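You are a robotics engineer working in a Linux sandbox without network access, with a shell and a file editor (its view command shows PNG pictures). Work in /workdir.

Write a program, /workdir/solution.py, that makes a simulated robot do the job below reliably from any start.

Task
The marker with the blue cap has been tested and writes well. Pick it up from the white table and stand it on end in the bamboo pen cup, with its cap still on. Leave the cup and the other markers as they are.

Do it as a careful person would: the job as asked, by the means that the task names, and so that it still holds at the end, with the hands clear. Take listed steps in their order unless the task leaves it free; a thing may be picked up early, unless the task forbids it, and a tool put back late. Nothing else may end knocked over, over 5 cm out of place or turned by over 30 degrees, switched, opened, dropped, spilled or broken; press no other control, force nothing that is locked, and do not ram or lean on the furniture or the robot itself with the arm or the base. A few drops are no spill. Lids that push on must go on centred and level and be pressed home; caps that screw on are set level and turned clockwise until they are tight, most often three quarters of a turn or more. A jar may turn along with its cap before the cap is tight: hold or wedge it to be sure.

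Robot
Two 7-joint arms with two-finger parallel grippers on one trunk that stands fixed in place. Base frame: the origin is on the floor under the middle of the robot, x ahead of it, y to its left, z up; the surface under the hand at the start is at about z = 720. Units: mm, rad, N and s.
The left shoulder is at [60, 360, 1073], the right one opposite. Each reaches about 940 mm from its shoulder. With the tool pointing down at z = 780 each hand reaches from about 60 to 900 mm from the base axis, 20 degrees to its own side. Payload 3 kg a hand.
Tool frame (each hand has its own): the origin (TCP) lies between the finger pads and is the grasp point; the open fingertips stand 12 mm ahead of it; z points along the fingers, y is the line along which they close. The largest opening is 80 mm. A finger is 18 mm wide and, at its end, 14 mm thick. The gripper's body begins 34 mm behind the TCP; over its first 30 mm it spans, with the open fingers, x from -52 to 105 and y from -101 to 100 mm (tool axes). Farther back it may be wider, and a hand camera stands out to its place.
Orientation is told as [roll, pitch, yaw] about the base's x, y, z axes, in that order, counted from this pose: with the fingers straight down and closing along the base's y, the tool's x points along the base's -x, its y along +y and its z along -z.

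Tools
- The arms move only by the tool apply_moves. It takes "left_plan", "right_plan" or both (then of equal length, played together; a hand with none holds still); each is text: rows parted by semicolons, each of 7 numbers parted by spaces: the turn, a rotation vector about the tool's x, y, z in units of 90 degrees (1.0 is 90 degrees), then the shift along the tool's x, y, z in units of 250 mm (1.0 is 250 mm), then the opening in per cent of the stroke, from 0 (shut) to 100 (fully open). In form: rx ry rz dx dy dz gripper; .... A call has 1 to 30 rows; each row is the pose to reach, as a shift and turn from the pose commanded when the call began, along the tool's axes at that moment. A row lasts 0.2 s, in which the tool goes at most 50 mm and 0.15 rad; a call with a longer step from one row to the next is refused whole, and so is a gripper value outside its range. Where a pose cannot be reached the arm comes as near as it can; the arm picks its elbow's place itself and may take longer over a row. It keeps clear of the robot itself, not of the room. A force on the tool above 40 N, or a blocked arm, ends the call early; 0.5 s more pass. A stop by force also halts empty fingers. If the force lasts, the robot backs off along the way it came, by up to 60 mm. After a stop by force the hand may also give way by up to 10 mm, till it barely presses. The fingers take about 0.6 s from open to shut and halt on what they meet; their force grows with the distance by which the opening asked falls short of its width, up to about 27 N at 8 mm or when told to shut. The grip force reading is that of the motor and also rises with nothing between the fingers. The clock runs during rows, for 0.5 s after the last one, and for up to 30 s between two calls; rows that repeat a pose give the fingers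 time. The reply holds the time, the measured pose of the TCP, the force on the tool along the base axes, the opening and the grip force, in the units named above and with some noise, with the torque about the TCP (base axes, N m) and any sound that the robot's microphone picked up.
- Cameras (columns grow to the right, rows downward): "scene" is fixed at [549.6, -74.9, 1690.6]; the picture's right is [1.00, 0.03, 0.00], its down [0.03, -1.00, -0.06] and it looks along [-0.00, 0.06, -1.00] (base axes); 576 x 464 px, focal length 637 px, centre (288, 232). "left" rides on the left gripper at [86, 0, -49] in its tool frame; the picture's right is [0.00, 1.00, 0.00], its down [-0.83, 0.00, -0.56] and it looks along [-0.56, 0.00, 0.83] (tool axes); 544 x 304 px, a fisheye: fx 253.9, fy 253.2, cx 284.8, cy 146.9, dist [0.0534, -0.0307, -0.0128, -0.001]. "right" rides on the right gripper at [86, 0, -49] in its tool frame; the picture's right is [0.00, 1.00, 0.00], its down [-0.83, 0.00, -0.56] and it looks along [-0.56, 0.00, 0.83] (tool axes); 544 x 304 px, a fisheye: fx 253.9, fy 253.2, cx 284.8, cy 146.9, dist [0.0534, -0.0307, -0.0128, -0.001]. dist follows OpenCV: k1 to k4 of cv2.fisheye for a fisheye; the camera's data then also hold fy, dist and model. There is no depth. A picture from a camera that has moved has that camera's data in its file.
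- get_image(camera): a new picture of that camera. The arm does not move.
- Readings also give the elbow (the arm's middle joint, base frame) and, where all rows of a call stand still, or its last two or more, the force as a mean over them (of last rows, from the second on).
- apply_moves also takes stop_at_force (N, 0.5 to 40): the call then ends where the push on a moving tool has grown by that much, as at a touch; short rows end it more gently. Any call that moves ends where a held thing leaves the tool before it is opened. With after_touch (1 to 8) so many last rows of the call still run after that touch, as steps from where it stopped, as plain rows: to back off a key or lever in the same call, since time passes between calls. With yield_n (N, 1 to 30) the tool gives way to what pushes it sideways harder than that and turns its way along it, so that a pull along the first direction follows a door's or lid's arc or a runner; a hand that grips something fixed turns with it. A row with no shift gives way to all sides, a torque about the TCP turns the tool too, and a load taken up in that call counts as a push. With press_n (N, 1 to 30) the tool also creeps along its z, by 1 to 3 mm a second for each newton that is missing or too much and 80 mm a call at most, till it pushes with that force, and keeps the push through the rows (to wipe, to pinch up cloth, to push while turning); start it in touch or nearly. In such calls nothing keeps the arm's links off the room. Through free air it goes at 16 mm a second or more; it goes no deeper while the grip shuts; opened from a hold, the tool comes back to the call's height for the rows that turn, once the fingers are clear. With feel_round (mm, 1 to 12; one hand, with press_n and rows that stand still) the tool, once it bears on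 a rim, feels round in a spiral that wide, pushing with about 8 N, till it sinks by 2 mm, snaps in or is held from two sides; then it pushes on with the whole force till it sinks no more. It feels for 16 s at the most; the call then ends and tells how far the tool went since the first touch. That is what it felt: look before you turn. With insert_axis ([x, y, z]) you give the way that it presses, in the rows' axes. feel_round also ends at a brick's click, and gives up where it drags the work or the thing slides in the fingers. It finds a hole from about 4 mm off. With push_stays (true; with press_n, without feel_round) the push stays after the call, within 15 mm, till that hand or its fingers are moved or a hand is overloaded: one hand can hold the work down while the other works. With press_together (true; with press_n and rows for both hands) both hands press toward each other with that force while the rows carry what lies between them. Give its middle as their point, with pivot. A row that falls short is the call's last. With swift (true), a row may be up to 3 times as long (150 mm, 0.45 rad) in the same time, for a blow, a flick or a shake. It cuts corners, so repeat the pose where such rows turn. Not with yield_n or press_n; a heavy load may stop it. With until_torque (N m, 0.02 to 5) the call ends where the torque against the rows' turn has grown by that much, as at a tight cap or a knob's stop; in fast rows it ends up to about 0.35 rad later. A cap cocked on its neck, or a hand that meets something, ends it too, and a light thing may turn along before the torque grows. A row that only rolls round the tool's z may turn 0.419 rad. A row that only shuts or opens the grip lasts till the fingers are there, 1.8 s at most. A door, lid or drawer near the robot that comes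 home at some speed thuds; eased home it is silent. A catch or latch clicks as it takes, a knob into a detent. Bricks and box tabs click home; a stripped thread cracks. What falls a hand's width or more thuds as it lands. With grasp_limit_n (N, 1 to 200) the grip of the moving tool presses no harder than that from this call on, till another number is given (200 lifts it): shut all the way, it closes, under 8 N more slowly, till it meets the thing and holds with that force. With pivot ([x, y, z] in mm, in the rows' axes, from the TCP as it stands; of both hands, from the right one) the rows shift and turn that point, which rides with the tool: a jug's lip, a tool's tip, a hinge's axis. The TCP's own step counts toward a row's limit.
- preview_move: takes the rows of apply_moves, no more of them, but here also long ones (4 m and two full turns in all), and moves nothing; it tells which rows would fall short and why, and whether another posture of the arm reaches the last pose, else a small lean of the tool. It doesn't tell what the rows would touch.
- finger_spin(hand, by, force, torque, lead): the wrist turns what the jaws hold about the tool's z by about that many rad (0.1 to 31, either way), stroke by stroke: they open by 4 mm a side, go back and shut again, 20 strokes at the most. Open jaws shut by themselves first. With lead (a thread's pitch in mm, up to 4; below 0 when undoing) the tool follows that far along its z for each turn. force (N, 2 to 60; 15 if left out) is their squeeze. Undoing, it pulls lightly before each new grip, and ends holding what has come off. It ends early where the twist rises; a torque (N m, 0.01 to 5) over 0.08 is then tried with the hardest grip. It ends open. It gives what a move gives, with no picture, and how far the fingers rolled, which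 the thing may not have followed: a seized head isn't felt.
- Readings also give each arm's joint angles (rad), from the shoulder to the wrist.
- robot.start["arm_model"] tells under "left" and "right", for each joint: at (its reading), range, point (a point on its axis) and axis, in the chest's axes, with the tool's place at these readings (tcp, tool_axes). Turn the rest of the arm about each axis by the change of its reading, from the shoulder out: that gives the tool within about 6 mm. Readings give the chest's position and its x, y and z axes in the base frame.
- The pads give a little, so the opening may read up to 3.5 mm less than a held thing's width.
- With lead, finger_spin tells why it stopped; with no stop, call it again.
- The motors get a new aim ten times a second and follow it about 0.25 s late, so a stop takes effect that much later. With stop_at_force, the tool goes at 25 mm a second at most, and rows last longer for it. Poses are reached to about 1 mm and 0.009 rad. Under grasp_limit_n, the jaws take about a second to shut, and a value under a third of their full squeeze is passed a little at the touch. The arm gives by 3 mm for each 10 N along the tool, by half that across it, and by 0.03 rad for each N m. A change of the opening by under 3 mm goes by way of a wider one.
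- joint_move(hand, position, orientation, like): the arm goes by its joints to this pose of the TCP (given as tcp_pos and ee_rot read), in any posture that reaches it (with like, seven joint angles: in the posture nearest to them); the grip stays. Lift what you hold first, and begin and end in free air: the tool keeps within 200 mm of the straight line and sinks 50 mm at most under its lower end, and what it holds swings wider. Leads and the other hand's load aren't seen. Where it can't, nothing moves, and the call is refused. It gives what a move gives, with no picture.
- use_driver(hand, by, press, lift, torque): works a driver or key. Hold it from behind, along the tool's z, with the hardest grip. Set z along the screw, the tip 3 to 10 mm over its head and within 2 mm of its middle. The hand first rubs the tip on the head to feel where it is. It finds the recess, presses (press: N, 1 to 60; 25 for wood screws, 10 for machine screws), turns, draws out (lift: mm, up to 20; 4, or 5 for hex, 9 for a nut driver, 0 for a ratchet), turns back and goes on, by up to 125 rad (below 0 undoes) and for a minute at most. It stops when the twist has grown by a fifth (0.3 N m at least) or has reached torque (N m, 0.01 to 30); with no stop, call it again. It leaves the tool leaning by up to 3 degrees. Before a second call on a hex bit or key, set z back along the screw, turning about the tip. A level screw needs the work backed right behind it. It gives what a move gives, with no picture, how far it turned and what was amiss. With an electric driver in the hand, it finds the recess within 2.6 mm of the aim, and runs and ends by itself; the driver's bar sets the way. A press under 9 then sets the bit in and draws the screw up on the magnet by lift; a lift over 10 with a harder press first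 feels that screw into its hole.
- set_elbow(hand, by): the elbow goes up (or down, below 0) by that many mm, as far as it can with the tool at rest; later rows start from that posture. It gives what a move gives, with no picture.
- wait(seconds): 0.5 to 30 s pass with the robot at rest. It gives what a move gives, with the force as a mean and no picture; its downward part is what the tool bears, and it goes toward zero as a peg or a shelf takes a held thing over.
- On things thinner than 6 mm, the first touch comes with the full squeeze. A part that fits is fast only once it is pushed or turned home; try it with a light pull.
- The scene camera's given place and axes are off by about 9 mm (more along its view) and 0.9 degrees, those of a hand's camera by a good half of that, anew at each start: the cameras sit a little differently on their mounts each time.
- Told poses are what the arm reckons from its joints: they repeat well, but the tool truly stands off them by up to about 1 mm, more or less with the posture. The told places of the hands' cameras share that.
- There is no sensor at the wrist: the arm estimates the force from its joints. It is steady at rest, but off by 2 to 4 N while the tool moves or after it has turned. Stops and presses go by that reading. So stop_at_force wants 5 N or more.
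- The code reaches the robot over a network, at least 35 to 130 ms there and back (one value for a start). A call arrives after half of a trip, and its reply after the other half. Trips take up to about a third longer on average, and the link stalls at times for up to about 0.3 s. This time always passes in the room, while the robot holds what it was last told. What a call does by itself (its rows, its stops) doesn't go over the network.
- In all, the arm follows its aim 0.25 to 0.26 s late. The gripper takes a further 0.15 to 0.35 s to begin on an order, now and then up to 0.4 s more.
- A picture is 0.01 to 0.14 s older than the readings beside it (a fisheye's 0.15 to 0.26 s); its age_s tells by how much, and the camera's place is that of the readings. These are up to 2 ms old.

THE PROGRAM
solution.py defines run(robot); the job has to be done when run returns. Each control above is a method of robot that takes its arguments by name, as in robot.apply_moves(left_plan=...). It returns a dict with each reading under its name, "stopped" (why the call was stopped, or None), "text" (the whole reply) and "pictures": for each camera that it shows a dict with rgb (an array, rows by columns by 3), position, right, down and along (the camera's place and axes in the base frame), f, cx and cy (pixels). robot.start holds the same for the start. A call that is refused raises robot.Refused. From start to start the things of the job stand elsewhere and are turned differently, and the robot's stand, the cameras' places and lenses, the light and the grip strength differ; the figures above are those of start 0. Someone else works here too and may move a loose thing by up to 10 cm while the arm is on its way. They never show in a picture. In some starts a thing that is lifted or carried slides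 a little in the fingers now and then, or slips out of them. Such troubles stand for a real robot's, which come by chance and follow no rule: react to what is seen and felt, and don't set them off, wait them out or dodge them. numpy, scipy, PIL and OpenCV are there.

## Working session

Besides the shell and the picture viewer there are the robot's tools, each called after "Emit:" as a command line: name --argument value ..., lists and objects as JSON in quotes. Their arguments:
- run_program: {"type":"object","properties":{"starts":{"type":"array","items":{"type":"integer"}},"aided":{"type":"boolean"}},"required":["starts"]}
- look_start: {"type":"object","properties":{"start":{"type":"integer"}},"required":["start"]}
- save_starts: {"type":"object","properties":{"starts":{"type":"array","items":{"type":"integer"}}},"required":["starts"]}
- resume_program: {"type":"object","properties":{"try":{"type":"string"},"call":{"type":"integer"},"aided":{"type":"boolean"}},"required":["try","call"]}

Start 0 reads:
time_s: 0.0
left_tcp_pos: [657.7, 218.9, 1130.4]
left_ee_rot: [0.0, 0.0, 0.0]
left_ft_force: [0.0, 0.0, 0.0]
left_wrist_torque: [0.0, 0.0, 0.0]
left_opening: 80.1
left_gripper_force: 0.1
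left_joint angles: [0.134, 0.171, 0.105, 1.698, -0.019, 1.274, 0.244]
left_elbow: [191.9, 333.0, 1370.8]
right_tcp_pos: [625.6, -222.9, 1095.1]
right_ee_rot: [0.0, 0.0, -0.002]
right_ft_force: [0.0, 0.0, 0.0]
right_wrist_torque: [0.0, 0.0, 0.0]
right_opening: 80.1
right_gripper_force: 0.0
right_joint angles: [0.159, 0.086, 0.082, 1.899, -0.007, 1.157, 0.244]
right_elbow: [167.1, -336.0, 1380.9]
chest position: [-0.0, 0.1, 1072.9]
chest axes: [[1.0, -0.0002, 0.0], [0.0002, 1.0, 0.0], [0.0, 0.0, 1.0]]
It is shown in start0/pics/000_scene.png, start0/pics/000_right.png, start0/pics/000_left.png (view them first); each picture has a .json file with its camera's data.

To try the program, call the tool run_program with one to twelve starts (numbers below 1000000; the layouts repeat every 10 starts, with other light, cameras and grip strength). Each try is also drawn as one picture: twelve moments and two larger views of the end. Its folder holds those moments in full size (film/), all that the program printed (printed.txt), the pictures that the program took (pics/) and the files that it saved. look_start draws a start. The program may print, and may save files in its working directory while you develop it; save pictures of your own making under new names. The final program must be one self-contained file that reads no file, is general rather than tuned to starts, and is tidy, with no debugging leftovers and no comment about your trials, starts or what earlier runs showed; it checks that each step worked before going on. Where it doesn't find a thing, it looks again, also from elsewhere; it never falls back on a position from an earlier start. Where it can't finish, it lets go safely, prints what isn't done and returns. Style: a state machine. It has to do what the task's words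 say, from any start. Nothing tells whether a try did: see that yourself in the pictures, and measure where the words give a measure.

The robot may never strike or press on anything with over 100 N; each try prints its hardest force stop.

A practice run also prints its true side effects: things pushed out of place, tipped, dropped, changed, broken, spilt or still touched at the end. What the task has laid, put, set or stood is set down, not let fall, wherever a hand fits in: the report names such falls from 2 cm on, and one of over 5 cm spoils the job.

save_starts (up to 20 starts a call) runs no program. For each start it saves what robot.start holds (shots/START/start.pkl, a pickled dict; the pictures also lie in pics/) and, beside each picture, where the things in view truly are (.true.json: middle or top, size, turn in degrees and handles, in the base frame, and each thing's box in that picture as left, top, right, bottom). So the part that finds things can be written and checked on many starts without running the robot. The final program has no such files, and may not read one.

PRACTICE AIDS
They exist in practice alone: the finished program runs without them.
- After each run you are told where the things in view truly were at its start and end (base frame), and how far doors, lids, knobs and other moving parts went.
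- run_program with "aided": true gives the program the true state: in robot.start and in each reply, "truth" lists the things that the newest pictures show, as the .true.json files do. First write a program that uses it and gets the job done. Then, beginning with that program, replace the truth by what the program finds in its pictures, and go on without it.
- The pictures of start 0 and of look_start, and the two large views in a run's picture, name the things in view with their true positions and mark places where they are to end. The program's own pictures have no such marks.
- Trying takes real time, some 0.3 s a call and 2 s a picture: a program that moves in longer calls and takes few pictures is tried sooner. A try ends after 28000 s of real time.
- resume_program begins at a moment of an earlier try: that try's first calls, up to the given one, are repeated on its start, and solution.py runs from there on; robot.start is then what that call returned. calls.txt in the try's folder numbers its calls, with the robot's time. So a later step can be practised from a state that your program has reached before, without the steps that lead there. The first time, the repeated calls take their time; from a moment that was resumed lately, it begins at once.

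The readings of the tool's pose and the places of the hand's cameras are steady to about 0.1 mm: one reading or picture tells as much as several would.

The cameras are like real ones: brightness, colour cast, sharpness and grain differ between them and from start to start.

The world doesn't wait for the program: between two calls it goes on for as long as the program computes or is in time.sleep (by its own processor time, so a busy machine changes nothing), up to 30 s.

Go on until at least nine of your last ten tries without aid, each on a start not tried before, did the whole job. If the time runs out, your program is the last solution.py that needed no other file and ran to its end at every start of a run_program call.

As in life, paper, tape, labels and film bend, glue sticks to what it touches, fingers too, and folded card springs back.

```bash
cd /workdir; ls -laR . | head -50; cat start0/pics/*.json; nproc; free -g; python3 -c "import cv2, scipy, numpy; print(cv2.__version__, scipy.__version__, numpy.__version__)"; pip list 2>/dev/null
```

```text
.:
total 16
drwxr-xr-x  4 agent agent 4096 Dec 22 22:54 .
drwxr-xr-x 22 root  root  4096 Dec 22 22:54 ..
drwxr-xr-x  2 agent agent 4096 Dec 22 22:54 pics
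drwxr-xr-x  3 agent agent 4096 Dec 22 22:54 start0

./pics:
total 8
drwxr-xr-x 2 agent agent 4096 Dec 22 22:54 .
drwxr-xr-x 4 agent agent 4096 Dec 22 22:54 ..

./start0:
total 12
drwxr-xr-x 3 agent agent 4096 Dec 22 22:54 .
drwxr-xr-x 4 agent agent 4096 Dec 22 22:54 ..
drwxr-xr-x 2 agent agent 4096 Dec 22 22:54 pics

./start0/pics:
total 728
drwxr-xr-x 2 agent agent   4096 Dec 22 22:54 .
drwxr-xr-x 3 agent agent   4096 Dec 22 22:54 ..
-rw-r--r-- 1 agent agent    268 Jan  1  1970 000_left.json
-rw-r--r-- 1 agent agent 188796 Jan  1  1970 000_left.png
-rw-r--r-- 1 agent agent    270 Jan  1  1970 000_right.json
-rw-r--r-- 1 agent agent 201096 Jan  1  1970 000_right.png
-rw-r--r-- 1 agent agent    193 Jan  1  1970 000_scene.json
-rw-r--r-- 1 agent agent 326646 Jan  1  1970 000_scene.png
{"position": [571.0, 219.5, 1178.4], "right": [0.0006, 1.0, 0.0018], "down": [0.827, -0.0015, 0.5622], "along": [0.5622, 0.0011, -0.827], "f": 253.9, "cx": 284.8, "cy": 146.9, "fy": 253.2, "dist": [0.0534, -0.0307, -0.0128, -0.001], "model": "fisheye", "age_s": 0.226}{"position": [540.1, -223.3, 1144.4], "right": [0.001, 1.0, 0.0028], "down": [0.8273, -0.0024, 0.5618], "along": [0.5618, 0.0018, -0.8273], "f": 253.9, "cx": 284.8, "cy": 146.9, "fy": 253.2, "dist": [0.0534, -0.0307, -0.0128, -0.001], "model": "fisheye", "age_s": 0.258}{"position": [549.6, -74.9, 1690.6], "right": [0.9997, 0.0262, 0.0], "down": [0.0261, -0.9978, -0.0614], "along": [-0.0016, 0.0614, -0.9981], "f": 637.4, "cx": 288.0, "cy": 232.0, "age_s": 0.1}2
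               total        used        free      shared  buff/cache   available
Mem:               3           0           3           0           0           3
Swap:              0           0           0
4.12.0 1.16.1 2.3.5
```

View /workdir/start0/pics/000_scene.png

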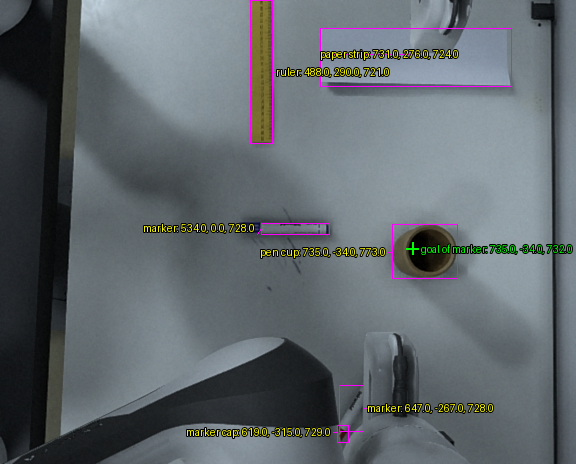

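View /workdir/start0/pics/000_right.png

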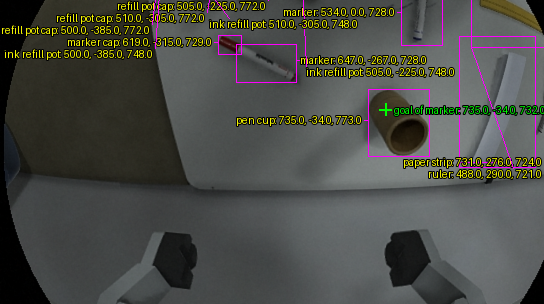

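View /workdir/start0/pics/000_left.png

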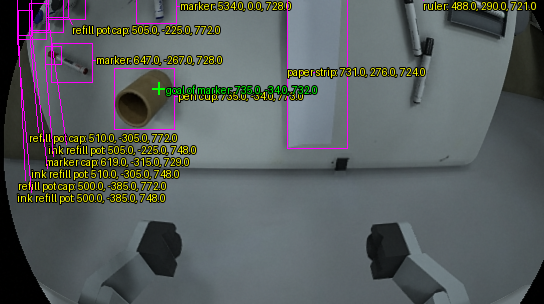

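Emit:
save_starts --starts '[0,1,2,3,4,5,6,7,8,9,10,11,12,13,14,15,16,17,18,19]'

```text
shots/0: start.pkl, pics/000_scene.true.json, pics/000_right.true.json, pics/000_left.true.json
shots/1: start.pkl, pics/000_scene.true.json, pics/000_right.true.json, pics/000_left.true.json
shots/2: start.pkl, pics/000_scene.true.json, pics/000_right.true.json, pics/000_left.true.json
shots/3: start.pkl, pics/000_scene.true.json, pics/000_right.true.json, pics/000_left.true.json
shots/4: start.pkl, pics/000_scene.true.json, pics/000_right.true.json, pics/000_left.true.json
shots/5: start.pkl, pics/000_scene.true.json, pics/000_right.true.json, pics/000_left.true.json
shots/6: start.pkl, pics/000_scene.true.json, pics/000_right.true.json, pics/000_left.true.json
shots/7: start.pkl, pics/000_scene.true.json, pics/000_right.true.json, pics/000_left.true.json
shots/8: start.pkl, pics/000_scene.true.json, pics/000_right.true.json, pics/000_left.true.json
shots/9: start.pkl, pics/000_scene.true.json, pics/000_right.true.json, pics/000_left.true.json
shots/10: start.pkl, pics/000_scene.true.json, pics/000_right.true.json, pics/000_left.true.json
shots/11: start.pkl, pics/000_scene.true.json, pics/000_right.true.json, pics/000_left.true.json
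shots/12: start.pkl, pics/000_scene.true.json, pics/000_right.true.json, pics/000_left.true.json
shots/13: start.pkl, pics/000_scene.true.json, pics/000_right.true.json, pics/000_left.true.json
shots/14: start.pkl, pics/000_scene.true.json, pics/000_right.true.json, pics/000_left.true.json
shots/15: start.pkl, pics/000_scene.true.json, pics/000_right.true.json, pics/000_left.true.json
shots/16: start.pkl, pics/000_scene.true.json, pics/000_right.true.json, pics/000_left.true.json
shots/17: start.pkl, pics/000_scene.true.json, pics/000_right.true.json, pics/000_left.true.json
shots/18: start.pkl, pics/000_scene.true.json, pics/000_right.true.json, pics/000_left.true.json
shots/19: start.pkl, pics/000_scene.true.json, pics/000_right.true.json, pics/000_left.true.json
```

```bash
cd /workdir; ls -R shots/0; cat shots/0/pics/000_scene.true.json; echo; python3 -c "
import pickle
d=pickle.load(open('shots/0/start.pkl','rb'))
for k,v in d.items():
    if k=='pictures':
        for c,p in v.items(): print(c,{a:(b if a!='rgb' else b.shape) for a,b in p.items()})
    else: print(k,repr(v))
"
```

```text
shots/0:
pics
start.pkl

shots/0/pics:
000_left.json
000_left.png
000_left.true.json
000_right.json
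000_right.png
000_right.true.json
000_scene.json
000_scene.png
000_scene.true.json
{"time_s": 0.0, "things": [{"name": "marker", "centre": [534.0, 0.0, 728.0], "size": [16.0, 16.0, 132.0], "yaw": -90.0, "tilt": 90, "foot_top_z": [720.0, 737.0], "box": [261, 223, 329, 234]}, {"name": "pen cup", "centre": [735.0, -34.0, 773.0], "size": [74.0, 74.0, 107.0], "yaw": 11.0, "tilt": 0, "foot_top_z": [720.0, 827.0], "box": [392, 224, 457, 278]}, {"name": "refill pot cap", "centre": [505.0, -225.0, 772.0], "size": [32.0, 32.0, 13.0], "yaw": -2.0, "tilt": 0, "foot_top_z": [765.0, 779.0]}, {"name": "refill pot cap", "centre": [510.0, -305.0, 772.0], "size": [32.0, 32.0, 13.0], "yaw": -16.0, "tilt": 0, "foot_top_z": [765.0, 779.0]}, {"name": "marker", "centre": [647.0, -267.0, 728.0], "size": [16.0, 16.0, 132.0], "yaw": -30.0, "tilt": 90, "foot_top_z": [720.0, 737.0], "box": [339, 385, 363, 431]}, {"name": "ink refill pot", "centre": [505.0, -225.0, 748.0], "size": [44.0, 44.0, 56.0], "yaw": -2.0, "tilt": 0, "foot_top_z": [720.0, 776.0]}, {"name": "marker cap", "centre": [619.0, -315.0, 729.0], "size": [17.0, 17.0, 34.0], "yaw": -30.0, "tilt": 90, "foot_top_z": [720.0, 738.0], "box": [337, 425, 348, 442]}, {"name": "ink refill pot", "centre": [510.0, -305.0, 748.0], "size": [44.0, 44.0, 56.0], "yaw": -16.0, "tilt": 0, "foot_top_z": [720.0, 776.0]}, {"name": "refill pot cap", "centre": [500.0, -385.0, 772.0], "size": [32.0, 32.0, 13.0], "yaw": -32.0, "tilt": 0, "foot_top_z": [765.0, 779.0]}, {"name": "ink refill pot", "centre": [500.0, -385.0, 748.0], "size": [44.0, 44.0, 56.0], "yaw": -32.0, "tilt": 0, "foot_top_z": [720.0, 776.0]}, {"name": "paper strip", "centre": [731.0, 276.0, 724.0], "corners": [[880.0, 232.0, 733.0], [879.0, 326.0, 720.0], [582.0, 322.0, 720.0], [583.0, 229.0,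 738.0]], "top_z": 738.0, "own_corners": [[582.0, 322.0, 720.0], [583.0, 229.0, 738.0], [880.0, 232.0, 733.0], [879.0, 326.0, 720.0]], "lies_open": 1.0, "box": [320, 28, 511, 86]}, {"name": "ruler", "centre": [488.0, 290.0, 721.0], "size": [312.0, 34.0, 3.0], "yaw": -88.0, "tilt": 0, "foot_top_z": [720.0, 723.0], "box": [250, 0, 272, 143]}]}
stopped None
text 'time_s: 0.0\nleft_tcp_pos: [657.7, 218.9, 1130.4]\nleft_ee_rot: [0.0, 0.0, 0.0]\nleft_ft_force: [0.0, 0.0, 0.0]\nleft_wrist_torque: [0.0, 0.0, 0.0]\nleft_opening: 80.1\nleft_gripper_force: 0.1\nleft_joint angles: [0.134, 0.171, 0.105, 1.698, -0.019, 1.274, 0.244]\nleft_elbow: [191.9, 333.0, 1370.8]\nright_tcp_pos: [625.6, -222.9, 1095.1]\nright_ee_rot: [0.0, 0.0, -0.002]\nright_ft_force: [0.0, 0.0, 0.0]\nright_wrist_torque: [0.0, 0.0, 0.0]\nright_opening: 80.1\nright_gripper_force: 0.0\nright_joint angles: [0.159, 0.086, 0.082, 1.899, -0.007, 1.157, 0.244]\nright_elbow: [167.1, -336.0, 1380.9]\nchest position: [-0.0, 0.1, 1072.9]\nchest axes: [[1.0, -0.0002, 0.0], [0.0002, 1.0, 0.0], [0.0, 0.0, 1.0]]'
time_s 0.0
left_tcp_pos [657.7, 218.9, 1130.4]
left_ee_rot [0.0, 0.0, 0.0]
left_ft_force [0.0, 0.0, 0.0]
left_wrist_torque [0.0, 0.0, 0.0]
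left_opening 80.1
left_gripper_force 0.1
left_joint angles [0.134, 0.171, 0.105, 1.698, -0.019, 1.274, 0.244]
left_elbow [191.9, 333.0, 1370.8]
right_tcp_pos [625.6, -222.9, 1095.1]
right_ee_rot [0.0, 0.0, -0.002]
right_ft_force [0.0, 0.0, 0.0]
right_wrist_torque [0.0, 0.0, 0.0]
right_opening 80.1
right_gripper_force 0.0
right_joint angles [0.159, 0.086, 0.082, 1.899, -0.007, 1.157, 0.244]
right_elbow [167.1, -336.0, 1380.9]
chest position [-0.0, 0.1, 1072.9]
chest axes [[1.0, -0.0002, 0.0], [0.0002, 1.0, 0.0], [0.0, 0.0, 1.0]]
scene {'position': array([ 549.6,  -74.9, 1690.6]), 'right': array([0.9997, 0.0262, 0.    ]), 'down': array([ 0.0261, -0.9978, -0.0614]), 'along': array([-0.0016,  0.0614, -0.9981]), 'f': 637.4, 'cx': 288.0, 'cy': 232.0, 'age_s': 0.1, 'rgb': (464, 576, 3)}
right {'position': array([ 540.1, -223.3, 1144.4]), 'right': array([0.001 , 1.    , 0.0028]), 'down': array([ 0.8273, -0.0024,  0.5618]), 'along': array([ 0.5618,  0.0018, -0.8273]), 'f': 253.9, 'cx': 284.8, 'cy': 146.9, 'fy': 253.2, 'dist': array([ 0.0534, -0.0307, -0.0128, -0.001 ]), 'model': 'fisheye', 'age_s': 0.258, 'rgb': (304, 544, 3)}
left {'position': array([ 571. ,  219.5, 1178.4]), 'right': array([6.0e-04, 1.0e+00, 1.8e-03]), 'down': array([ 0.827 , -0.0015,  0.5622]), 'along': array([ 0.5622,  0.0011, -0.827 ]), 'f': 253.9, 'cx': 284.8, 'cy': 146.9, 'fy': 253.2, 'dist': array([ 0.0534, -0.0307, -0.0128, -0.001 ]), 'model': 'fisheye', 'age_s': 0.226, 'rgb': (304, 544, 3)}
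arm_model {'left': {'at': [0.13491, 0.17034, 0.10524, 1.69838, -0.0185, 1.27392, 0.24347], 'range': [[-2.86234, 2.86234], [-1.72788, 1.72788], [-2.86234, 2.86234], [0.10472, 3.03687], [-2.86234, 2.86234], [-0.57596, 3.12414], [-3.64774, 2.07694]], 'point': [[60.0, 360.0, 0.0], [60.0, 360.0, 0.0], [113.1, 352.8, 311.4], [192.0, 333.3, 297.5], [572.1, 240.3, 264.1], [572.1, 240.3, 264.1], [657.5, 219.0, 157.1]], 'axis': [[0.0, 0.0, -1.0], [0.1344, 0.9909, 0.0], [-0.1679, 0.0228, -0.9855], [0.2363, 0.9715, -0.0178], [-0.9279, 0.2311, 0.2925], [0.2416, 0.9704, -0.0001], [-0.0001, 0.0001, 1.0]], 'slides': [False, False, False, False, False, False, False], 'tcp': [657.5, 219.0, 57.1], 'tool_axes': [[-1.0, 0.0005, -0.0001], [0.0005, 1.0, -0.0001], [0.0001, -0.0001, -1.0]]}, 'right': {'at': [0.15795, 0.08639, 0.08238, 1.89822, -0.00681, 1.15768, 0.24347], 'range': [[-2.86234, 2.86234], [-1.72788, 1.72788], [-2.86234, 2.86234], [0.10472, 3.03687], [-2.86234, 2.86234], [-0.57596, 3.12414], [-3.64774, 2.07694]], 'point': [[60.0, -360.0, 0.0], [60.0, -360.0, 0.0], [86.9, -355.7, 314.8], [166.7, -336.1, 307.7], [540.3, -244.1, 229.0], [540.3, -244.1, 229.0], [625.7, -222.8, 122.0]], 'axis': [[0.0, 0.0, 1.0], [-0.1574, 0.9875, 0.0], [0.0851, 0.0136, 0.9963], [-0.2378, 0.9713, 0.0071], [0.8888, 0.2206, -0.4017], [-0.2405, 0.9707, 0.0009], [-0.0004, 0.0008, -1.0]], 'slides': [False, False, False, False, False, False, False], 'tcp': [625.7, -222.7, 22.0], 'tool_axes': [[-1.0, 0.0007, 0.0004], [0.0007, 1.0, 0.0008], [-0.0004, 0.0008, -1.0]]}}
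```

```bash
cd /workdir; cat > /tmp/m.py <<'E'
import pickle, json, numpy as np, cv2
for s in range(20):
    d=pickle.load(open(f'shots/{s}/start.pkl','rb'))
    print('==',s,d['left_tcp_pos'],d['left_ee_rot'],d['right_tcp_pos'],d['right_ee_rot'],d['chest position'],d['pictures']['scene']['position'],d['pictures']['scene']['f'],d['pictures']['scene']['along'])
    seen=set()
    for c in ['scene','left','right']:
        for t in json.load(open(f'shots/{s}/pics/000_{c}.true.json'))['things']:
            k=(t['name'],tuple(t['centre']))
            if k in seen: continue
            seen.add(k)
            if 'refill pot cap' in t['name']: continue
            if s<10 or t['name'] in('marker','pen cup'): print('   ',t['name'],t['centre'],t.get('size'),t.get('yaw'),t.get('foot_top_z'))
ims=[pickle.load(open(f'shots/{s}/start.pkl','rb'))['pictures']['scene']['rgb'] for s in range(20)]
print([i.shape for i in ims])
for k in range(2):
    g=[cv2.resize(i,(576,464)) for i in ims[k*6:k*6+6]]
    cv2.imwrite(f'/tmp/m{k}.png',np.vstack([np.hstack(g[:3]),np.hstack(g[3:])])[:,:,::-1])
E
python3 /tmp/m.py
```

```text
== 0 [657.7, 218.9, 1130.4] [0.0, 0.0, 0.0] [625.6, -222.9, 1095.1] [0.0, 0.0, -0.002] [-0.0, 0.1, 1072.9] [ 549.6  -74.9 1690.6] 637.4 [-0.0016  0.0614 -0.9981]
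    marker [534.0, 0.0, 728.0] [16.0, 16.0, 132.0] -90.0 [720.0, 737.0]
    pen cup [735.0, -34.0, 773.0] [74.0, 74.0, 107.0] 11.0 [720.0, 827.0]
    marker [647.0, -267.0, 728.0] [16.0, 16.0, 132.0] -30.0 [720.0, 737.0]
    ink refill pot [505.0, -225.0, 748.0] [44.0, 44.0, 56.0] -2.0 [720.0, 776.0]
    marker cap [619.0, -315.0, 729.0] [17.0, 17.0, 34.0] -30.0 [720.0, 738.0]
    ink refill pot [510.0, -305.0, 748.0] [44.0, 44.0, 56.0] -16.0 [720.0, 776.0]
    ink refill pot [500.0, -385.0, 748.0] [44.0, 44.0, 56.0] -32.0 [720.0, 776.0]
    paper strip [731.0, 276.0, 724.0] None None None
    ruler [488.0, 290.0, 721.0] [312.0, 34.0, 3.0] -88.0 [720.0, 723.0]
== 1 [513.5, 390.7, 1093.0] [0.0, 0.0, 0.0] [406.6, -51.6, 1082.7] [0.0, 0.0, 0.0] [-0.1, -0.1, 1072.8] [ 379.7  276.9 1645.9] 637.4 [ 0.237  -0.2944 -0.9258]
    marker [534.0, 50.0, 728.0] [16.0, 16.0, 132.0] -90.0 [720.0, 737.0]
    pen cup [716.0, 171.0, 773.0] [74.0, 74.0, 107.0] -113.0 [720.0, 827.0]
    ink refill pot [505.0, -175.0, 748.0] [44.0, 44.0, 56.0] -2.0 [720.0, 776.0]
    marker cap [479.0, 50.0, 729.0] [17.0, 17.0, 34.0] -90.0 [720.0, 738.0]
    ruler [488.0, 340.0, 721.0] [312.0, 34.0, 3.0] -88.0 [720.0, 723.0]
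    marker cap [556.0, 489.0, 729.0] [17.0, 17.0, 34.0] -70.0 [720.0, 738.0]
    marker [608.0, 508.0, 728.0] [16.0, 16.0, 132.0] -70.0 [720.0, 737.0]
    ink refill pot [510.0, -255.0, 748.0] [44.0, 44.0, 56.0] -16.0 [720.0, 776.0]
    marker cap [649.0, 550.0, 729.0] [17.0, 17.0, 34.0] -90.0 [720.0, 738.0]
    marker cap [541.0, 618.0, 732.0] [17.0, 17.0, 34.0] 2.0 [721.0, 742.0]
    paper strip [731.0, 326.0, 724.0] None None None
    marker [704.0, 550.0, 728.0] [16.0, 16.0, 132.0] -90.0 [720.0, 737.0]
    marker [508.0, 667.0, 731.0] [16.0, 16.0, 132.0] -2.0 [721.0, 741.0]
== 2 [534.6, 187.0, 1120.9] [0.0, 0.0, 0.0] [514.1, -234.2, 1093.6] [0.0, 0.0, 0.0] [-0.1, 0.1, 1072.9] [ 804.9   35.1 1619.8] 621.5 [-0.3688 -0.0623 -0.9274]
    marker [534.0, -50.0, 728.0] [16.0, 16.0, 132.0] -90.0 [720.0, 737.0]
    pen cup [717.0, -104.0, 773.0] [74.0, 74.0, 107.0] 22.0 [720.0, 827.0]
    ink refill pot [505.0, -275.0, 748.0] [44.0, 44.0, 56.0] -2.0 [720.0, 776.0]
    ink refill pot [510.0, -355.0, 748.0] [44.0, 44.0, 56.0] -16.0 [720.0, 776.0]
    marker [647.0, -317.0, 728.0] [16.0, 16.0, 132.0] -30.0 [720.0, 737.0]
    marker cap [619.0, -365.0, 729.0] [17.0, 17.0, 34.0] -30.0 [720.0, 738.0]
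    ink refill pot [500.0, -435.0, 748.0] [44.0, 44.0, 56.0] -32.0 [720.0, 776.0]
    ruler [488.0, 240.0, 721.0] [312.0, 34.0, 3.0] -88.0 [720.0, 723.0]
    marker cap [479.0, -50.0, 729.0] [17.0, 17.0, 34.0] -90.0 [720.0, 738.0]
    marker cap [556.0, 388.0, 729.0] [17.0, 17.0, 34.0] -70.0 [720.0, 738.0]
    paper strip [731.0, 226.0, 724.0] None None None
== 3 [622.6, 304.0, 1050.7] [0.0, -0.002, 0.003] [625.6, -303.4, 1121.1] [0.0, 0.0, -0.002] [-0.1, -0.1, 1073.0] [ 359.5  -70.7 1714.6] 513.3 [ 0.259   0.0913 -0.9615]
    marker [534.0, -50.0, 728.0] [16.0, 16.0, 132.0] -90.0 [720.0, 737.0]
    pen cup [752.0, 41.0, 773.0] [74.0, 74.0, 107.0] -124.0 [720.0, 827.0]
    marker cap [556.0, 388.0, 729.0] [17.0, 17.0, 34.0] -70.0 [720.0, 738.0]
    marker [608.0, 407.0, 728.0] [16.0, 16.0, 132.0] -70.0 [720.0, 737.0]
    paper strip [731.0, 226.0, 724.0] None None None
    marker cap [649.0, 450.0, 729.0] [17.0, 17.0, 34.0] -90.0 [720.0, 738.0]
    ruler [488.0, 240.0, 721.0] [312.0, 34.0, 3.0] -88.0 [720.0, 723.0]
    marker [704.0, 450.0, 728.0] [16.0, 16.0, 132.0] -90.0 [720.0, 737.0]
    marker cap [541.0, 518.0, 732.0] [17.0, 17.0, 34.0] 2.0 [721.0, 742.0]
    marker [647.0, -317.0, 728.0] [16.0, 16.0, 132.0] -30.0 [720.0, 737.0]
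    marker cap [619.0, -365.0, 729.0] [17.0, 17.0, 34.0] -30.0 [720.0, 738.0]
    ink refill pot [505.0, -275.0, 748.0] [44.0, 44.0, 56.0] -2.0 [720.0, 776.0]
    ink refill pot [510.0, -355.0, 748.0] [44.0, 44.0, 56.0] -16.0 [720.0, 776.0]
== 4 [476.7, 197.3, 1072.7] [0.0, 0.0, 0.0] [498.0, -211.5, 1053.2] [0.0, 0.0, 0.0] [0.3, 0.1, 1073.0] [ 731.9 -140.6 1702.1] 503.9 [-0.1698  0.1354 -0.9761]
    marker [534.0, 50.0, 728.0] [16.0, 16.0, 132.0] -90.0 [720.0, 737.0]
    pen cup [822.0, -117.0, 773.0] [74.0, 74.0, 107.0] -20.0 [720.0, 827.0]
    ink refill pot [505.0, -175.0, 748.0] [44.0, 44.0, 56.0] -2.0 [720.0, 776.0]
    ink refill pot [510.0, -255.0, 748.0] [44.0, 44.0, 56.0] -16.0 [720.0, 776.0]
    ink refill pot [500.0, -335.0, 748.0] [44.0, 44.0, 56.0] -32.0 [720.0, 776.0]
    marker cap [619.0, -265.0, 729.0] [17.0, 17.0, 34.0] -30.0 [720.0, 738.0]
    marker [647.0, -217.0, 728.0] [16.0, 16.0, 132.0] -30.0 [720.0, 737.0]
    marker cap [479.0, 50.0, 729.0] [17.0, 17.0, 34.0] -90.0 [720.0, 738.0]
    ruler [488.0, 340.0, 721.0] [312.0, 34.0, 3.0] -88.0 [720.0, 723.0]
== 5 [580.7, 280.0, 1135.8] [0.0, 0.0, -0.002] [562.0, -284.7, 1072.3] [0.0, 0.0, 0.0] [0.0, 0.1, 1073.1] [ 471.7 -161.7 1702. ] 605.7 [ 0.2006  0.2383 -0.9502]
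    marker [534.0, 0.0, 728.0] [16.0, 16.0, 132.0] -90.0 [720.0, 737.0]
    pen cup [893.0, -9.0, 773.0] [74.0, 74.0, 107.0] -101.0 [720.0, 827.0]
    ink refill pot [510.0, -305.0, 748.0] [44.0, 44.0, 56.0] -16.0 [720.0, 776.0]
    ink refill pot [505.0, -225.0, 748.0] [44.0, 44.0, 56.0] -2.0 [720.0, 776.0]
    marker cap [619.0, -315.0, 729.0] [17.0, 17.0, 34.0] -30.0 [720.0, 738.0]
    ink refill pot [500.0, -385.0, 748.0] [44.0, 44.0, 56.0] -32.0 [720.0, 776.0]
    marker [647.0, -267.0, 728.0] [16.0, 16.0, 132.0] -30.0 [720.0, 737.0]
    ruler [488.0, 290.0, 721.0] [312.0, 34.0, 3.0] -88.0 [720.0, 723.0]
    marker cap [556.0, 439.0, 729.0] [17.0, 17.0, 34.0] -70.0 [720.0, 738.0]
    paper strip [731.0, 276.0, 724.0] None None None
    marker [608.0, 458.0, 728.0] [16.0, 16.0, 132.0] -70.0 [720.0, 737.0]
== 6 [614.7, 256.5, 1121.0] [0.0, 0.0, 0.0] [636.3, -195.5, 1129.9] [0.0, 0.0, 0.0] [0.0, -0.1, 1073.0] [ 808.   109.9 1654.7] 637.4 [-0.2622 -0.1608 -0.9515]
    marker [584.0, 50.0, 728.0] [16.0, 16.0, 132.0] -90.0 [720.0, 737.0]
    pen cup [817.0, -26.0, 773.0] [74.0, 74.0, 107.0] -111.0 [720.0, 827.0]
    ink refill pot [555.0, -175.0, 748.0] [44.0, 44.0, 56.0] -2.0 [720.0, 776.0]
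    ink refill pot [560.0, -255.0, 748.0] [44.0, 44.0, 56.0] -16.0 [720.0, 776.0]
    marker [697.0, -217.0, 728.0] [16.0, 16.0, 132.0] -30.0 [720.0, 737.0]
    marker cap [669.0, -265.0, 729.0] [17.0, 17.0, 34.0] -30.0 [720.0, 738.0]
    ruler [538.0, 340.0, 721.0] [312.0, 34.0, 3.0] -88.0 [720.0, 723.0]
    ink refill pot [550.0, -335.0, 748.0] [44.0, 44.0, 56.0] -32.0 [720.0, 776.0]
    paper strip [781.0, 326.0, 724.0] None None None
== 7 [524.1, 313.4, 1104.8] [0.0, 0.0, 0.0] [548.3, -120.2, 1134.1] [0.0, 0.0, 0.0] [0.2, 0.0, 1073.0] [ 595.   180.8 1661.9] 637.4 [-0.0943 -0.1562 -0.9832]
    marker [534.0, 50.0, 728.0] [16.0, 16.0, 132.0] -90.0 [720.0, 737.0]
    pen cup [706.0, 142.0, 773.0] [74.0, 74.0, 107.0] -13.0 [720.0, 827.0]
    ruler [488.0, 340.0, 721.0] [312.0, 34.0, 3.0] -88.0 [720.0, 723.0]
    ink refill pot [505.0, -175.0, 748.0] [44.0, 44.0, 56.0] -2.0 [720.0, 776.0]
    marker cap [556.0, 488.0, 729.0] [17.0, 17.0, 34.0] -70.0 [720.0, 738.0]
    ink refill pot [510.0, -255.0, 748.0] [44.0, 44.0, 56.0] -16.0 [720.0, 776.0]
    marker [647.0, -217.0, 728.0] [16.0, 16.0, 132.0] -30.0 [720.0, 737.0]
    paper strip [731.0, 326.0, 724.0] None None None
    marker [608.0, 507.0, 728.0] [16.0, 16.0, 132.0] -70.0 [720.0, 737.0]
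    marker cap [619.0, -265.0, 729.0] [17.0, 17.0, 34.0] -30.0 [720.0, 738.0]
    marker cap [479.0, 50.0, 729.0] [17.0, 17.0, 34.0] -90.0 [720.0, 738.0]
    ink refill pot [500.0, -335.0, 748.0] [44.0, 44.0, 56.0] -32.0 [720.0, 776.0]
== 8 [624.8, 183.4, 1103.0] [0.0, -0.001, 0.002] [450.8, -254.0, 1139.7] [0.002, 0.002, 0.0] [0.1, -0.0, 1073.2] [ 829.8    5.9 1650.4] 593.0 [-0.3731 -0.1351 -0.9179]
    marker [584.0, -50.0, 728.0] [16.0, 16.0, 132.0] -90.0 [720.0, 737.0]
    pen cup [747.0, -97.0, 773.0] [74.0, 74.0, 107.0] 66.0 [720.0, 827.0]
    ruler [538.0, 240.0, 721.0] [312.0, 34.0, 3.0] -88.0 [720.0, 723.0]
    ink refill pot [555.0, -275.0, 748.0] [44.0, 44.0, 56.0] -2.0 [720.0, 776.0]
    paper strip [781.0, 226.0, 724.0] None None None
    ink refill pot [560.0, -355.0, 748.0] [44.0, 44.0, 56.0] -16.0 [720.0, 776.0]
    marker cap [606.0, 388.0, 729.0] [17.0, 17.0, 34.0] -70.0 [720.0, 738.0]
    marker [658.0, 407.0, 728.0] [16.0, 16.0, 132.0] -70.0 [720.0, 737.0]
    ink refill pot [550.0, -435.0, 748.0] [44.0, 44.0, 56.0] -32.0 [720.0, 776.0]
== 9 [593.5, 250.3, 1086.4] [0.0, 0.0, 0.0] [506.4, -158.2, 1053.2] [0.0, 0.0, 0.0] [0.0, 0.1, 1073.0] [ 695.9   17.8 1672.5] 548.7 [-0.1277  0.0205 -0.9916]
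    marker [584.0, 0.0, 728.0] [16.0, 16.0, 132.0] -90.0 [720.0, 737.0]
    pen cup [810.0, 56.0, 773.0] [74.0, 74.0, 107.0] 59.0 [720.0, 827.0]
    ink refill pot [555.0, -225.0, 748.0] [44.0, 44.0, 56.0] -2.0 [720.0, 776.0]
    ink refill pot [560.0, -305.0, 748.0] [44.0, 44.0, 56.0] -16.0 [720.0, 776.0]
    marker cap [529.0, 0.0, 729.0] [17.0, 17.0, 34.0] -90.0 [720.0, 738.0]
    ruler [538.0, 290.0, 721.0] [312.0, 34.0, 3.0] -88.0 [720.0, 723.0]
    ink refill pot [550.0, -385.0, 748.0] [44.0, 44.0, 56.0] -32.0 [720.0, 776.0]
    marker [697.0, -267.0, 728.0] [16.0, 16.0, 132.0] -30.0 [720.0, 737.0]
    marker cap [669.0, -315.0, 729.0] [17.0, 17.0, 34.0] -30.0 [720.0, 738.0]
    marker cap [606.0, 438.0, 729.0] [17.0, 17.0, 34.0] -70.0 [720.0, 738.0]
    paper strip [781.0, 276.0, 724.0] None None None
    marker [658.0, 457.0, 728.0] [16.0, 16.0, 132.0] -70.0 [720.0, 737.0]
    marker cap [699.0, 500.0, 729.0] [17.0, 17.0, 34.0] -90.0 [720.0, 738.0]
== 10 [547.7, 267.6, 1081.5] [0.0, 0.0, 0.0] [592.6, -201.7, 1074.1] [0.0, 0.0, 0.0] [0.0, 0.1, 1073.1] [ 305.4  107.  2003.2] 637.4 [ 0.2246 -0.1262 -0.9662]
    marker [534.0, 0.0, 728.0] [16.0, 16.0, 132.0] -90.0 [720.0, 737.0]
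    pen cup [735.0, -34.0, 773.0] [74.0, 74.0, 107.0] 11.0 [720.0, 827.0]
    marker [647.0, -267.0, 728.0] [16.0, 16.0, 132.0] -30.0 [720.0, 737.0]
    marker [608.0, 457.0, 728.0] [16.0, 16.0, 132.0] -70.0 [720.0, 737.0]
== 11 [436.1, 306.7, 1121.7] [0.0, -0.002, 0.0] [514.6, -121.0, 1053.0] [-0.001, 0.002, -0.002] [-0.3, -0.2, 1073.0] [ 647.7  107.1 1664.5] 594.5 [-1.677e-01  6.000e-04 -9.858e-01]
    marker [534.0, 50.0, 728.0] [16.0, 16.0, 132.0] -90.0 [720.0, 737.0]
    pen cup [716.0, 171.0, 773.0] [74.0, 74.0, 107.0] -113.0 [720.0, 827.0]
    marker [647.0, -217.0, 728.0] [16.0, 16.0, 132.0] -30.0 [720.0, 737.0]
== 12 [579.8, 224.4, 1082.0] [0.0, 0.0, 0.0] [496.0, -251.2, 1097.9] [0.0, 0.0, 0.0] [-0.1, -0.3, 1073.1] [ 753.1  -21.3 1644.2] 637.4 [-0.2793 -0.1172 -0.953 ]
    marker [534.0, -50.0, 728.0] [16.0, 16.0, 132.0] -90.0 [720.0, 737.0]
    pen cup [717.0, -104.0, 773.0] [74.0, 74.0, 107.0] 22.0 [720.0, 827.0]
    marker [608.0, 408.0, 728.0] [16.0, 16.0, 132.0] -70.0 [720.0, 737.0]
    marker [647.0, -317.0, 728.0] [16.0, 16.0, 132.0] -30.0 [720.0, 737.0]
== 13 [558.7, 282.1, 1127.0] [0.0, 0.0, 0.0] [517.7, -169.5, 1102.7] [0.0, 0.0, 0.0] [-0.1, 0.1, 1073.1] [ 314.8  -49.7 1630.1] 463.9 [ 0.2879  0.2072 -0.935 ]
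    marker [534.0, -50.0, 728.0] [16.0, 16.0, 132.0] -90.0 [720.0, 737.0]
    pen cup [752.0, 41.0, 773.0] [74.0, 74.0, 107.0] -124.0 [720.0, 827.0]
    marker [647.0, -317.0, 728.0] [16.0, 16.0, 132.0] -30.0 [720.0, 737.0]
    marker [608.0, 408.0, 728.0] [16.0, 16.0, 132.0] -70.0 [720.0, 737.0]
== 14 [502.6, 142.0, 1109.2] [0.0, 0.0, 0.0] [591.4, -262.0, 1057.2] [0.0, 0.0, 0.0] [-0.2, 0.0, 1073.1] [ 727.5   66.6 1682.9] 617.6 [-0.1802 -0.1633 -0.97  ]
    marker [534.0, 50.0, 728.0] [16.0, 16.0, 132.0] -90.0 [720.0, 737.0]
    pen cup [822.0, -117.0, 773.0] [74.0, 74.0, 107.0] -20.0 [720.0, 827.0]
    marker [647.0, -217.0, 728.0] [16.0, 16.0, 132.0] -30.0 [720.0, 737.0]
== 15 [540.0, 246.6, 1126.2] [0.0, 0.002, 0.0] [609.2, -195.9, 1051.0] [0.0, 0.0, 0.0] [-0.0, -0.1, 1073.0] [ 828.  -155.5 1682.1] 494.4 [-0.2536  0.2322 -0.939 ]
    marker [534.0, 0.0, 728.0] [16.0, 16.0, 132.0] -90.0 [720.0, 737.0]
    pen cup [893.0, -9.0, 773.0] [74.0, 74.0, 107.0] -101.0 [720.0, 827.0]
    marker [647.0, -267.0, 728.0] [16.0, 16.0, 132.0] -30.0 [720.0, 737.0]
== 16 [603.2, 289.1, 1102.0] [0.0, 0.0, 0.0] [536.9, -202.1, 1051.4] [0.0, 0.0, 0.0] [0.1, 0.1, 1073.0] [ 877.5   60.9 1638.4] 540.4 [-0.3449 -0.0012 -0.9386]
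    marker [584.0, 50.0, 728.0] [16.0, 16.0, 132.0] -90.0 [720.0, 737.0]
    pen cup [817.0, -26.0, 773.0] [74.0, 74.0, 107.0] -111.0 [720.0, 827.0]
    marker [697.0, -217.0, 728.0] [16.0, 16.0, 132.0] -30.0 [720.0, 737.0]
    marker [658.0, 507.0, 728.0] [16.0, 16.0, 132.0] -70.0 [720.0, 737.0]
== 17 [464.6, 327.0, 1053.2] [0.0, 0.0, -0.002] [559.6, -104.6, 1072.8] [0.0, 0.0, -0.001] [-0.0, 0.1, 1072.9] [ 660.5  169.9 1648. ] 637.4 [-0.1877 -0.1514 -0.9705]
    marker [534.0, 50.0, 728.0] [16.0, 16.0, 132.0] -90.0 [720.0, 737.0]
    pen cup [706.0, 142.0, 773.0] [74.0, 74.0, 107.0] -13.0 [720.0, 827.0]
    marker [647.0, -217.0, 728.0] [16.0, 16.0, 132.0] -30.0 [720.0, 737.0]
    marker [608.0, 507.0, 728.0] [16.0, 16.0, 132.0] -70.0 [720.0, 737.0]
== 18 [588.1, 145.9, 1097.5] [0.0, 0.0, 0.0] [540.3, -247.4, 1069.7] [0.0, 0.0, -0.002] [-0.0, 0.0, 1072.9] [ 681.2  -86.  1652.5] 587.4 [-0.1543  0.0386 -0.9873]
    marker [584.0, -50.0, 728.0] [16.0, 16.0, 132.0] -90.0 [720.0, 737.0]
    pen cup [747.0, -97.0, 773.0] [74.0, 74.0, 107.0] 66.0 [720.0, 827.0]
    marker [697.0, -317.0, 728.0] [16.0, 16.0, 132.0] -30.0 [720.0, 737.0]
== 19 [569.5, 300.8, 1108.7] [0.0, 0.0, 0.0] [552.6, -162.6, 1139.2] [0.0, 0.0, 0.0] [-0.1, 0.2, 1073.1] [ 474.4   72.4 1676.8] 536.2 [ 0.193  -0.0769 -0.9782]
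    marker [584.0, 0.0, 728.0] [16.0, 16.0, 132.0] -90.0 [720.0, 737.0]
    pen cup [810.0, 56.0, 773.0] [74.0, 74.0, 107.0] 59.0 [720.0, 827.0]
    marker [658.0, 457.0, 728.0] [16.0, 16.0, 132.0] -70.0 [720.0, 737.0]
    marker [697.0, -267.0, 728.0] [16.0, 16.0, 132.0] -30.0 [720.0, 737.0]
[(464, 576, 3), (464, 576, 3), (464, 576, 3), (464, 576, 3), (464, 576, 3), (464, 576, 3), (464, 576, 3), (464, 576, 3), (464, 576, 3), (464, 576, 3), (464, 576, 3), (464, 576, 3), (464, 576, 3), (464, 576, 3), (464, 576, 3), (464, 576, 3), (464, 576, 3), (464, 576, 3), (464, 576, 3), (464, 576, 3)]
```

View /tmp/m0.png

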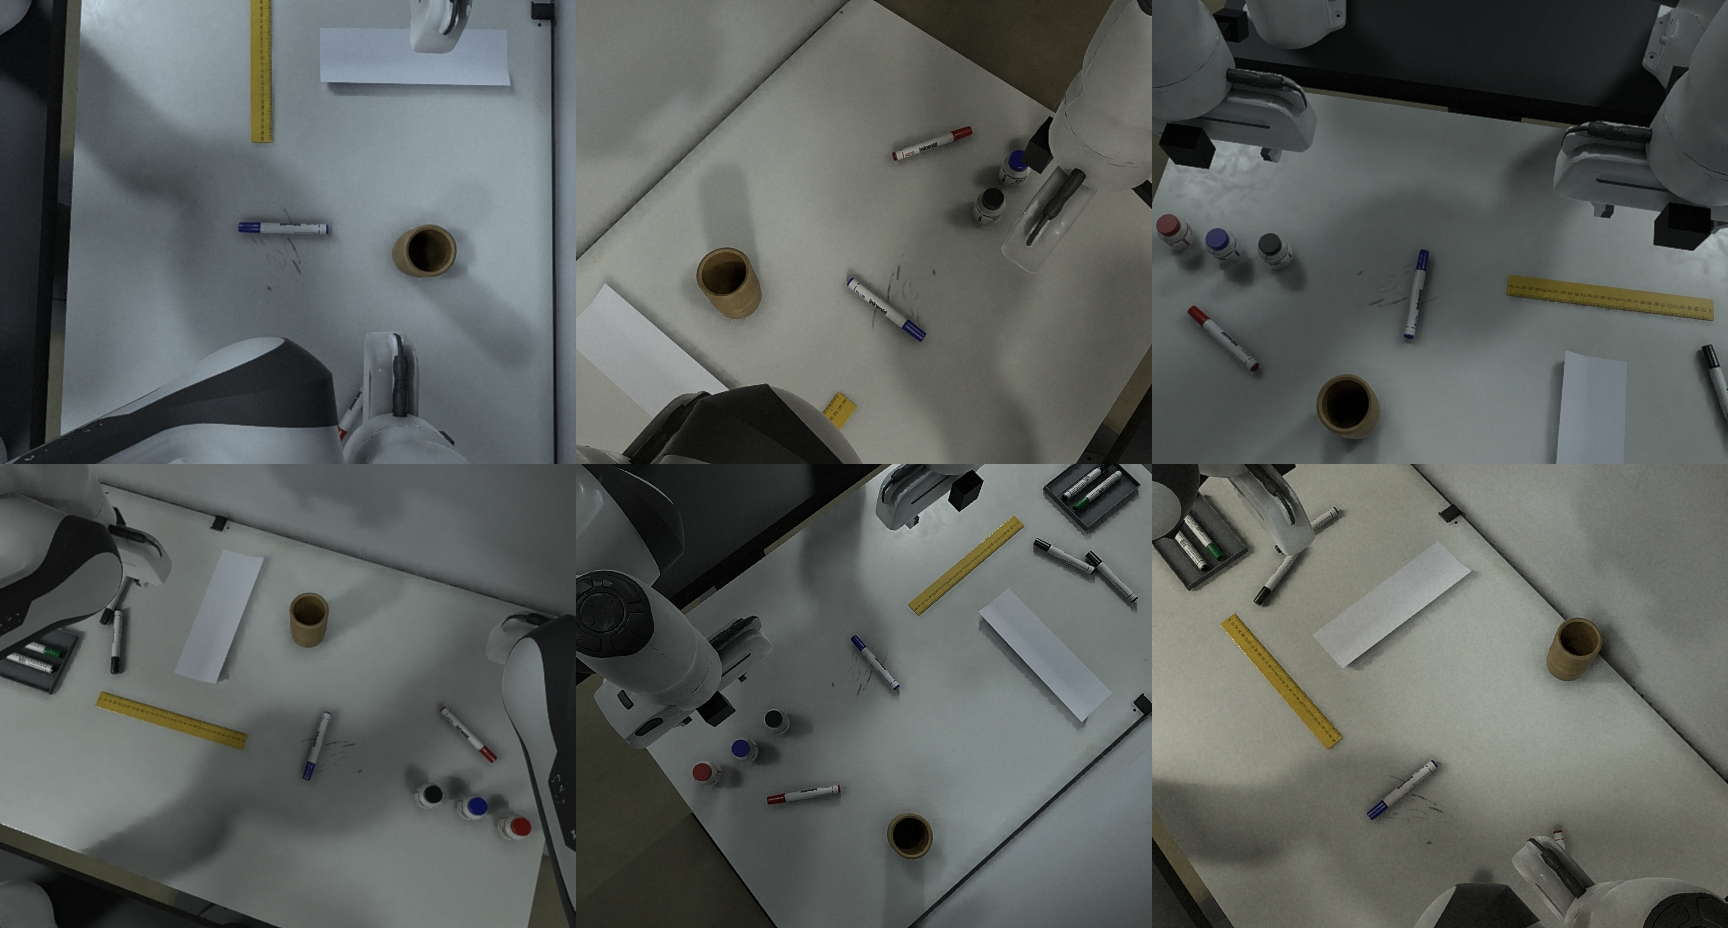

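View /tmp/m1.png

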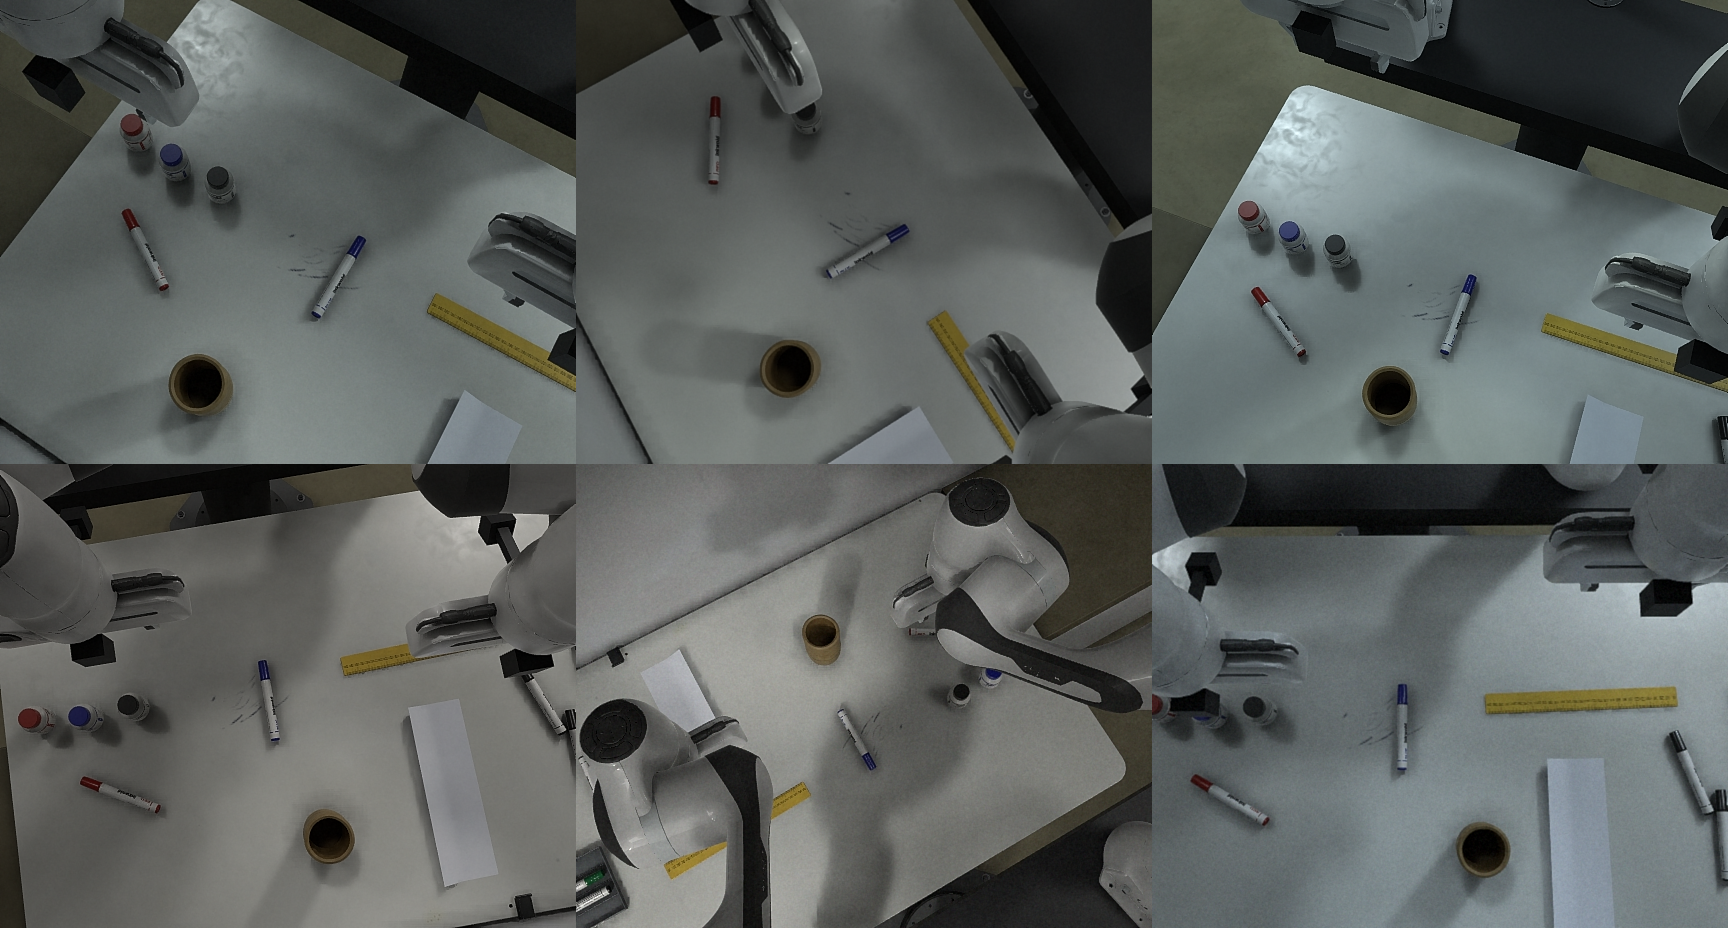

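```bash
cd /workdir; cat > /tmp/m.py <<'E'
import pickle, json, numpy as np, cv2
rows=[]
for s in [1,5,6,15]:
    d=pickle.load(open(f'shots/{s}/start.pkl','rb'))
    r=[]
    for c in ['left','right']:
        p=d['pictures'][c]
        im=(255*(p['rgb']/255.)**0.7).astype(np.uint8)
        r.append(cv2.resize(im,None,fx=1.5,fy=1.5,interpolation=cv2.INTER_CUBIC))
        print(s,c,p['f'],p['cx'],p['cy'],p['dist'],p['position']-np.array(d[c+'_tcp_pos']),p['along'])
    rows.append(np.hstack(r))
cv2.imwrite('/tmp/m0.png',np.vstack(rows)[:,:,::-1])
E
python3 /tmp/m.py
```

```text
1 left 253.9 284.8 146.9 [ 0.0534 -0.0307 -0.0128 -0.001 ] [-86.4  -0.5  48.3] [ 0.5641  0.0014 -0.8257]
1 right 253.9 284.8 146.9 [ 0.0534 -0.0307 -0.0128 -0.001 ] [-85.7   0.5  49.1] [ 5.635e-01  3.000e-04 -8.262e-01]
5 left 253.9 284.8 146.9 [ 0.0534 -0.0307 -0.0128 -0.001 ] [-85.5   0.3  48.2] [ 0.5625 -0.0012 -0.8269]
5 right 253.9 284.8 146.9 [ 0.0534 -0.0307 -0.0128 -0.001 ] [-86.4  -0.4  48.9] [ 5.629e-01 -4.000e-04 -8.265e-01]
6 left 253.9 284.8 146.9 [ 0.0534 -0.0307 -0.0128 -0.001 ] [-86.2  -0.3  48.6] [ 0.5619 -0.0017 -0.8273]
6 right 253.9 284.8 146.9 [ 0.0534 -0.0307 -0.0128 -0.001 ] [-85.8   0.2  49. ] [ 5.621e-01 -4.000e-04 -8.270e-01]
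15 left 253.9 284.8 146.9 [ 0.0534 -0.0307 -0.0128 -0.001 ] [-85.4   0.4  48.5] [ 5.619e-01  8.000e-04 -8.273e-01]
15 right 253.9 284.8 146.9 [ 0.0534 -0.0307 -0.0128 -0.001 ] [-86.4   0.   49.2] [ 5.625e-01  7.000e-04 -8.268e-01]
```

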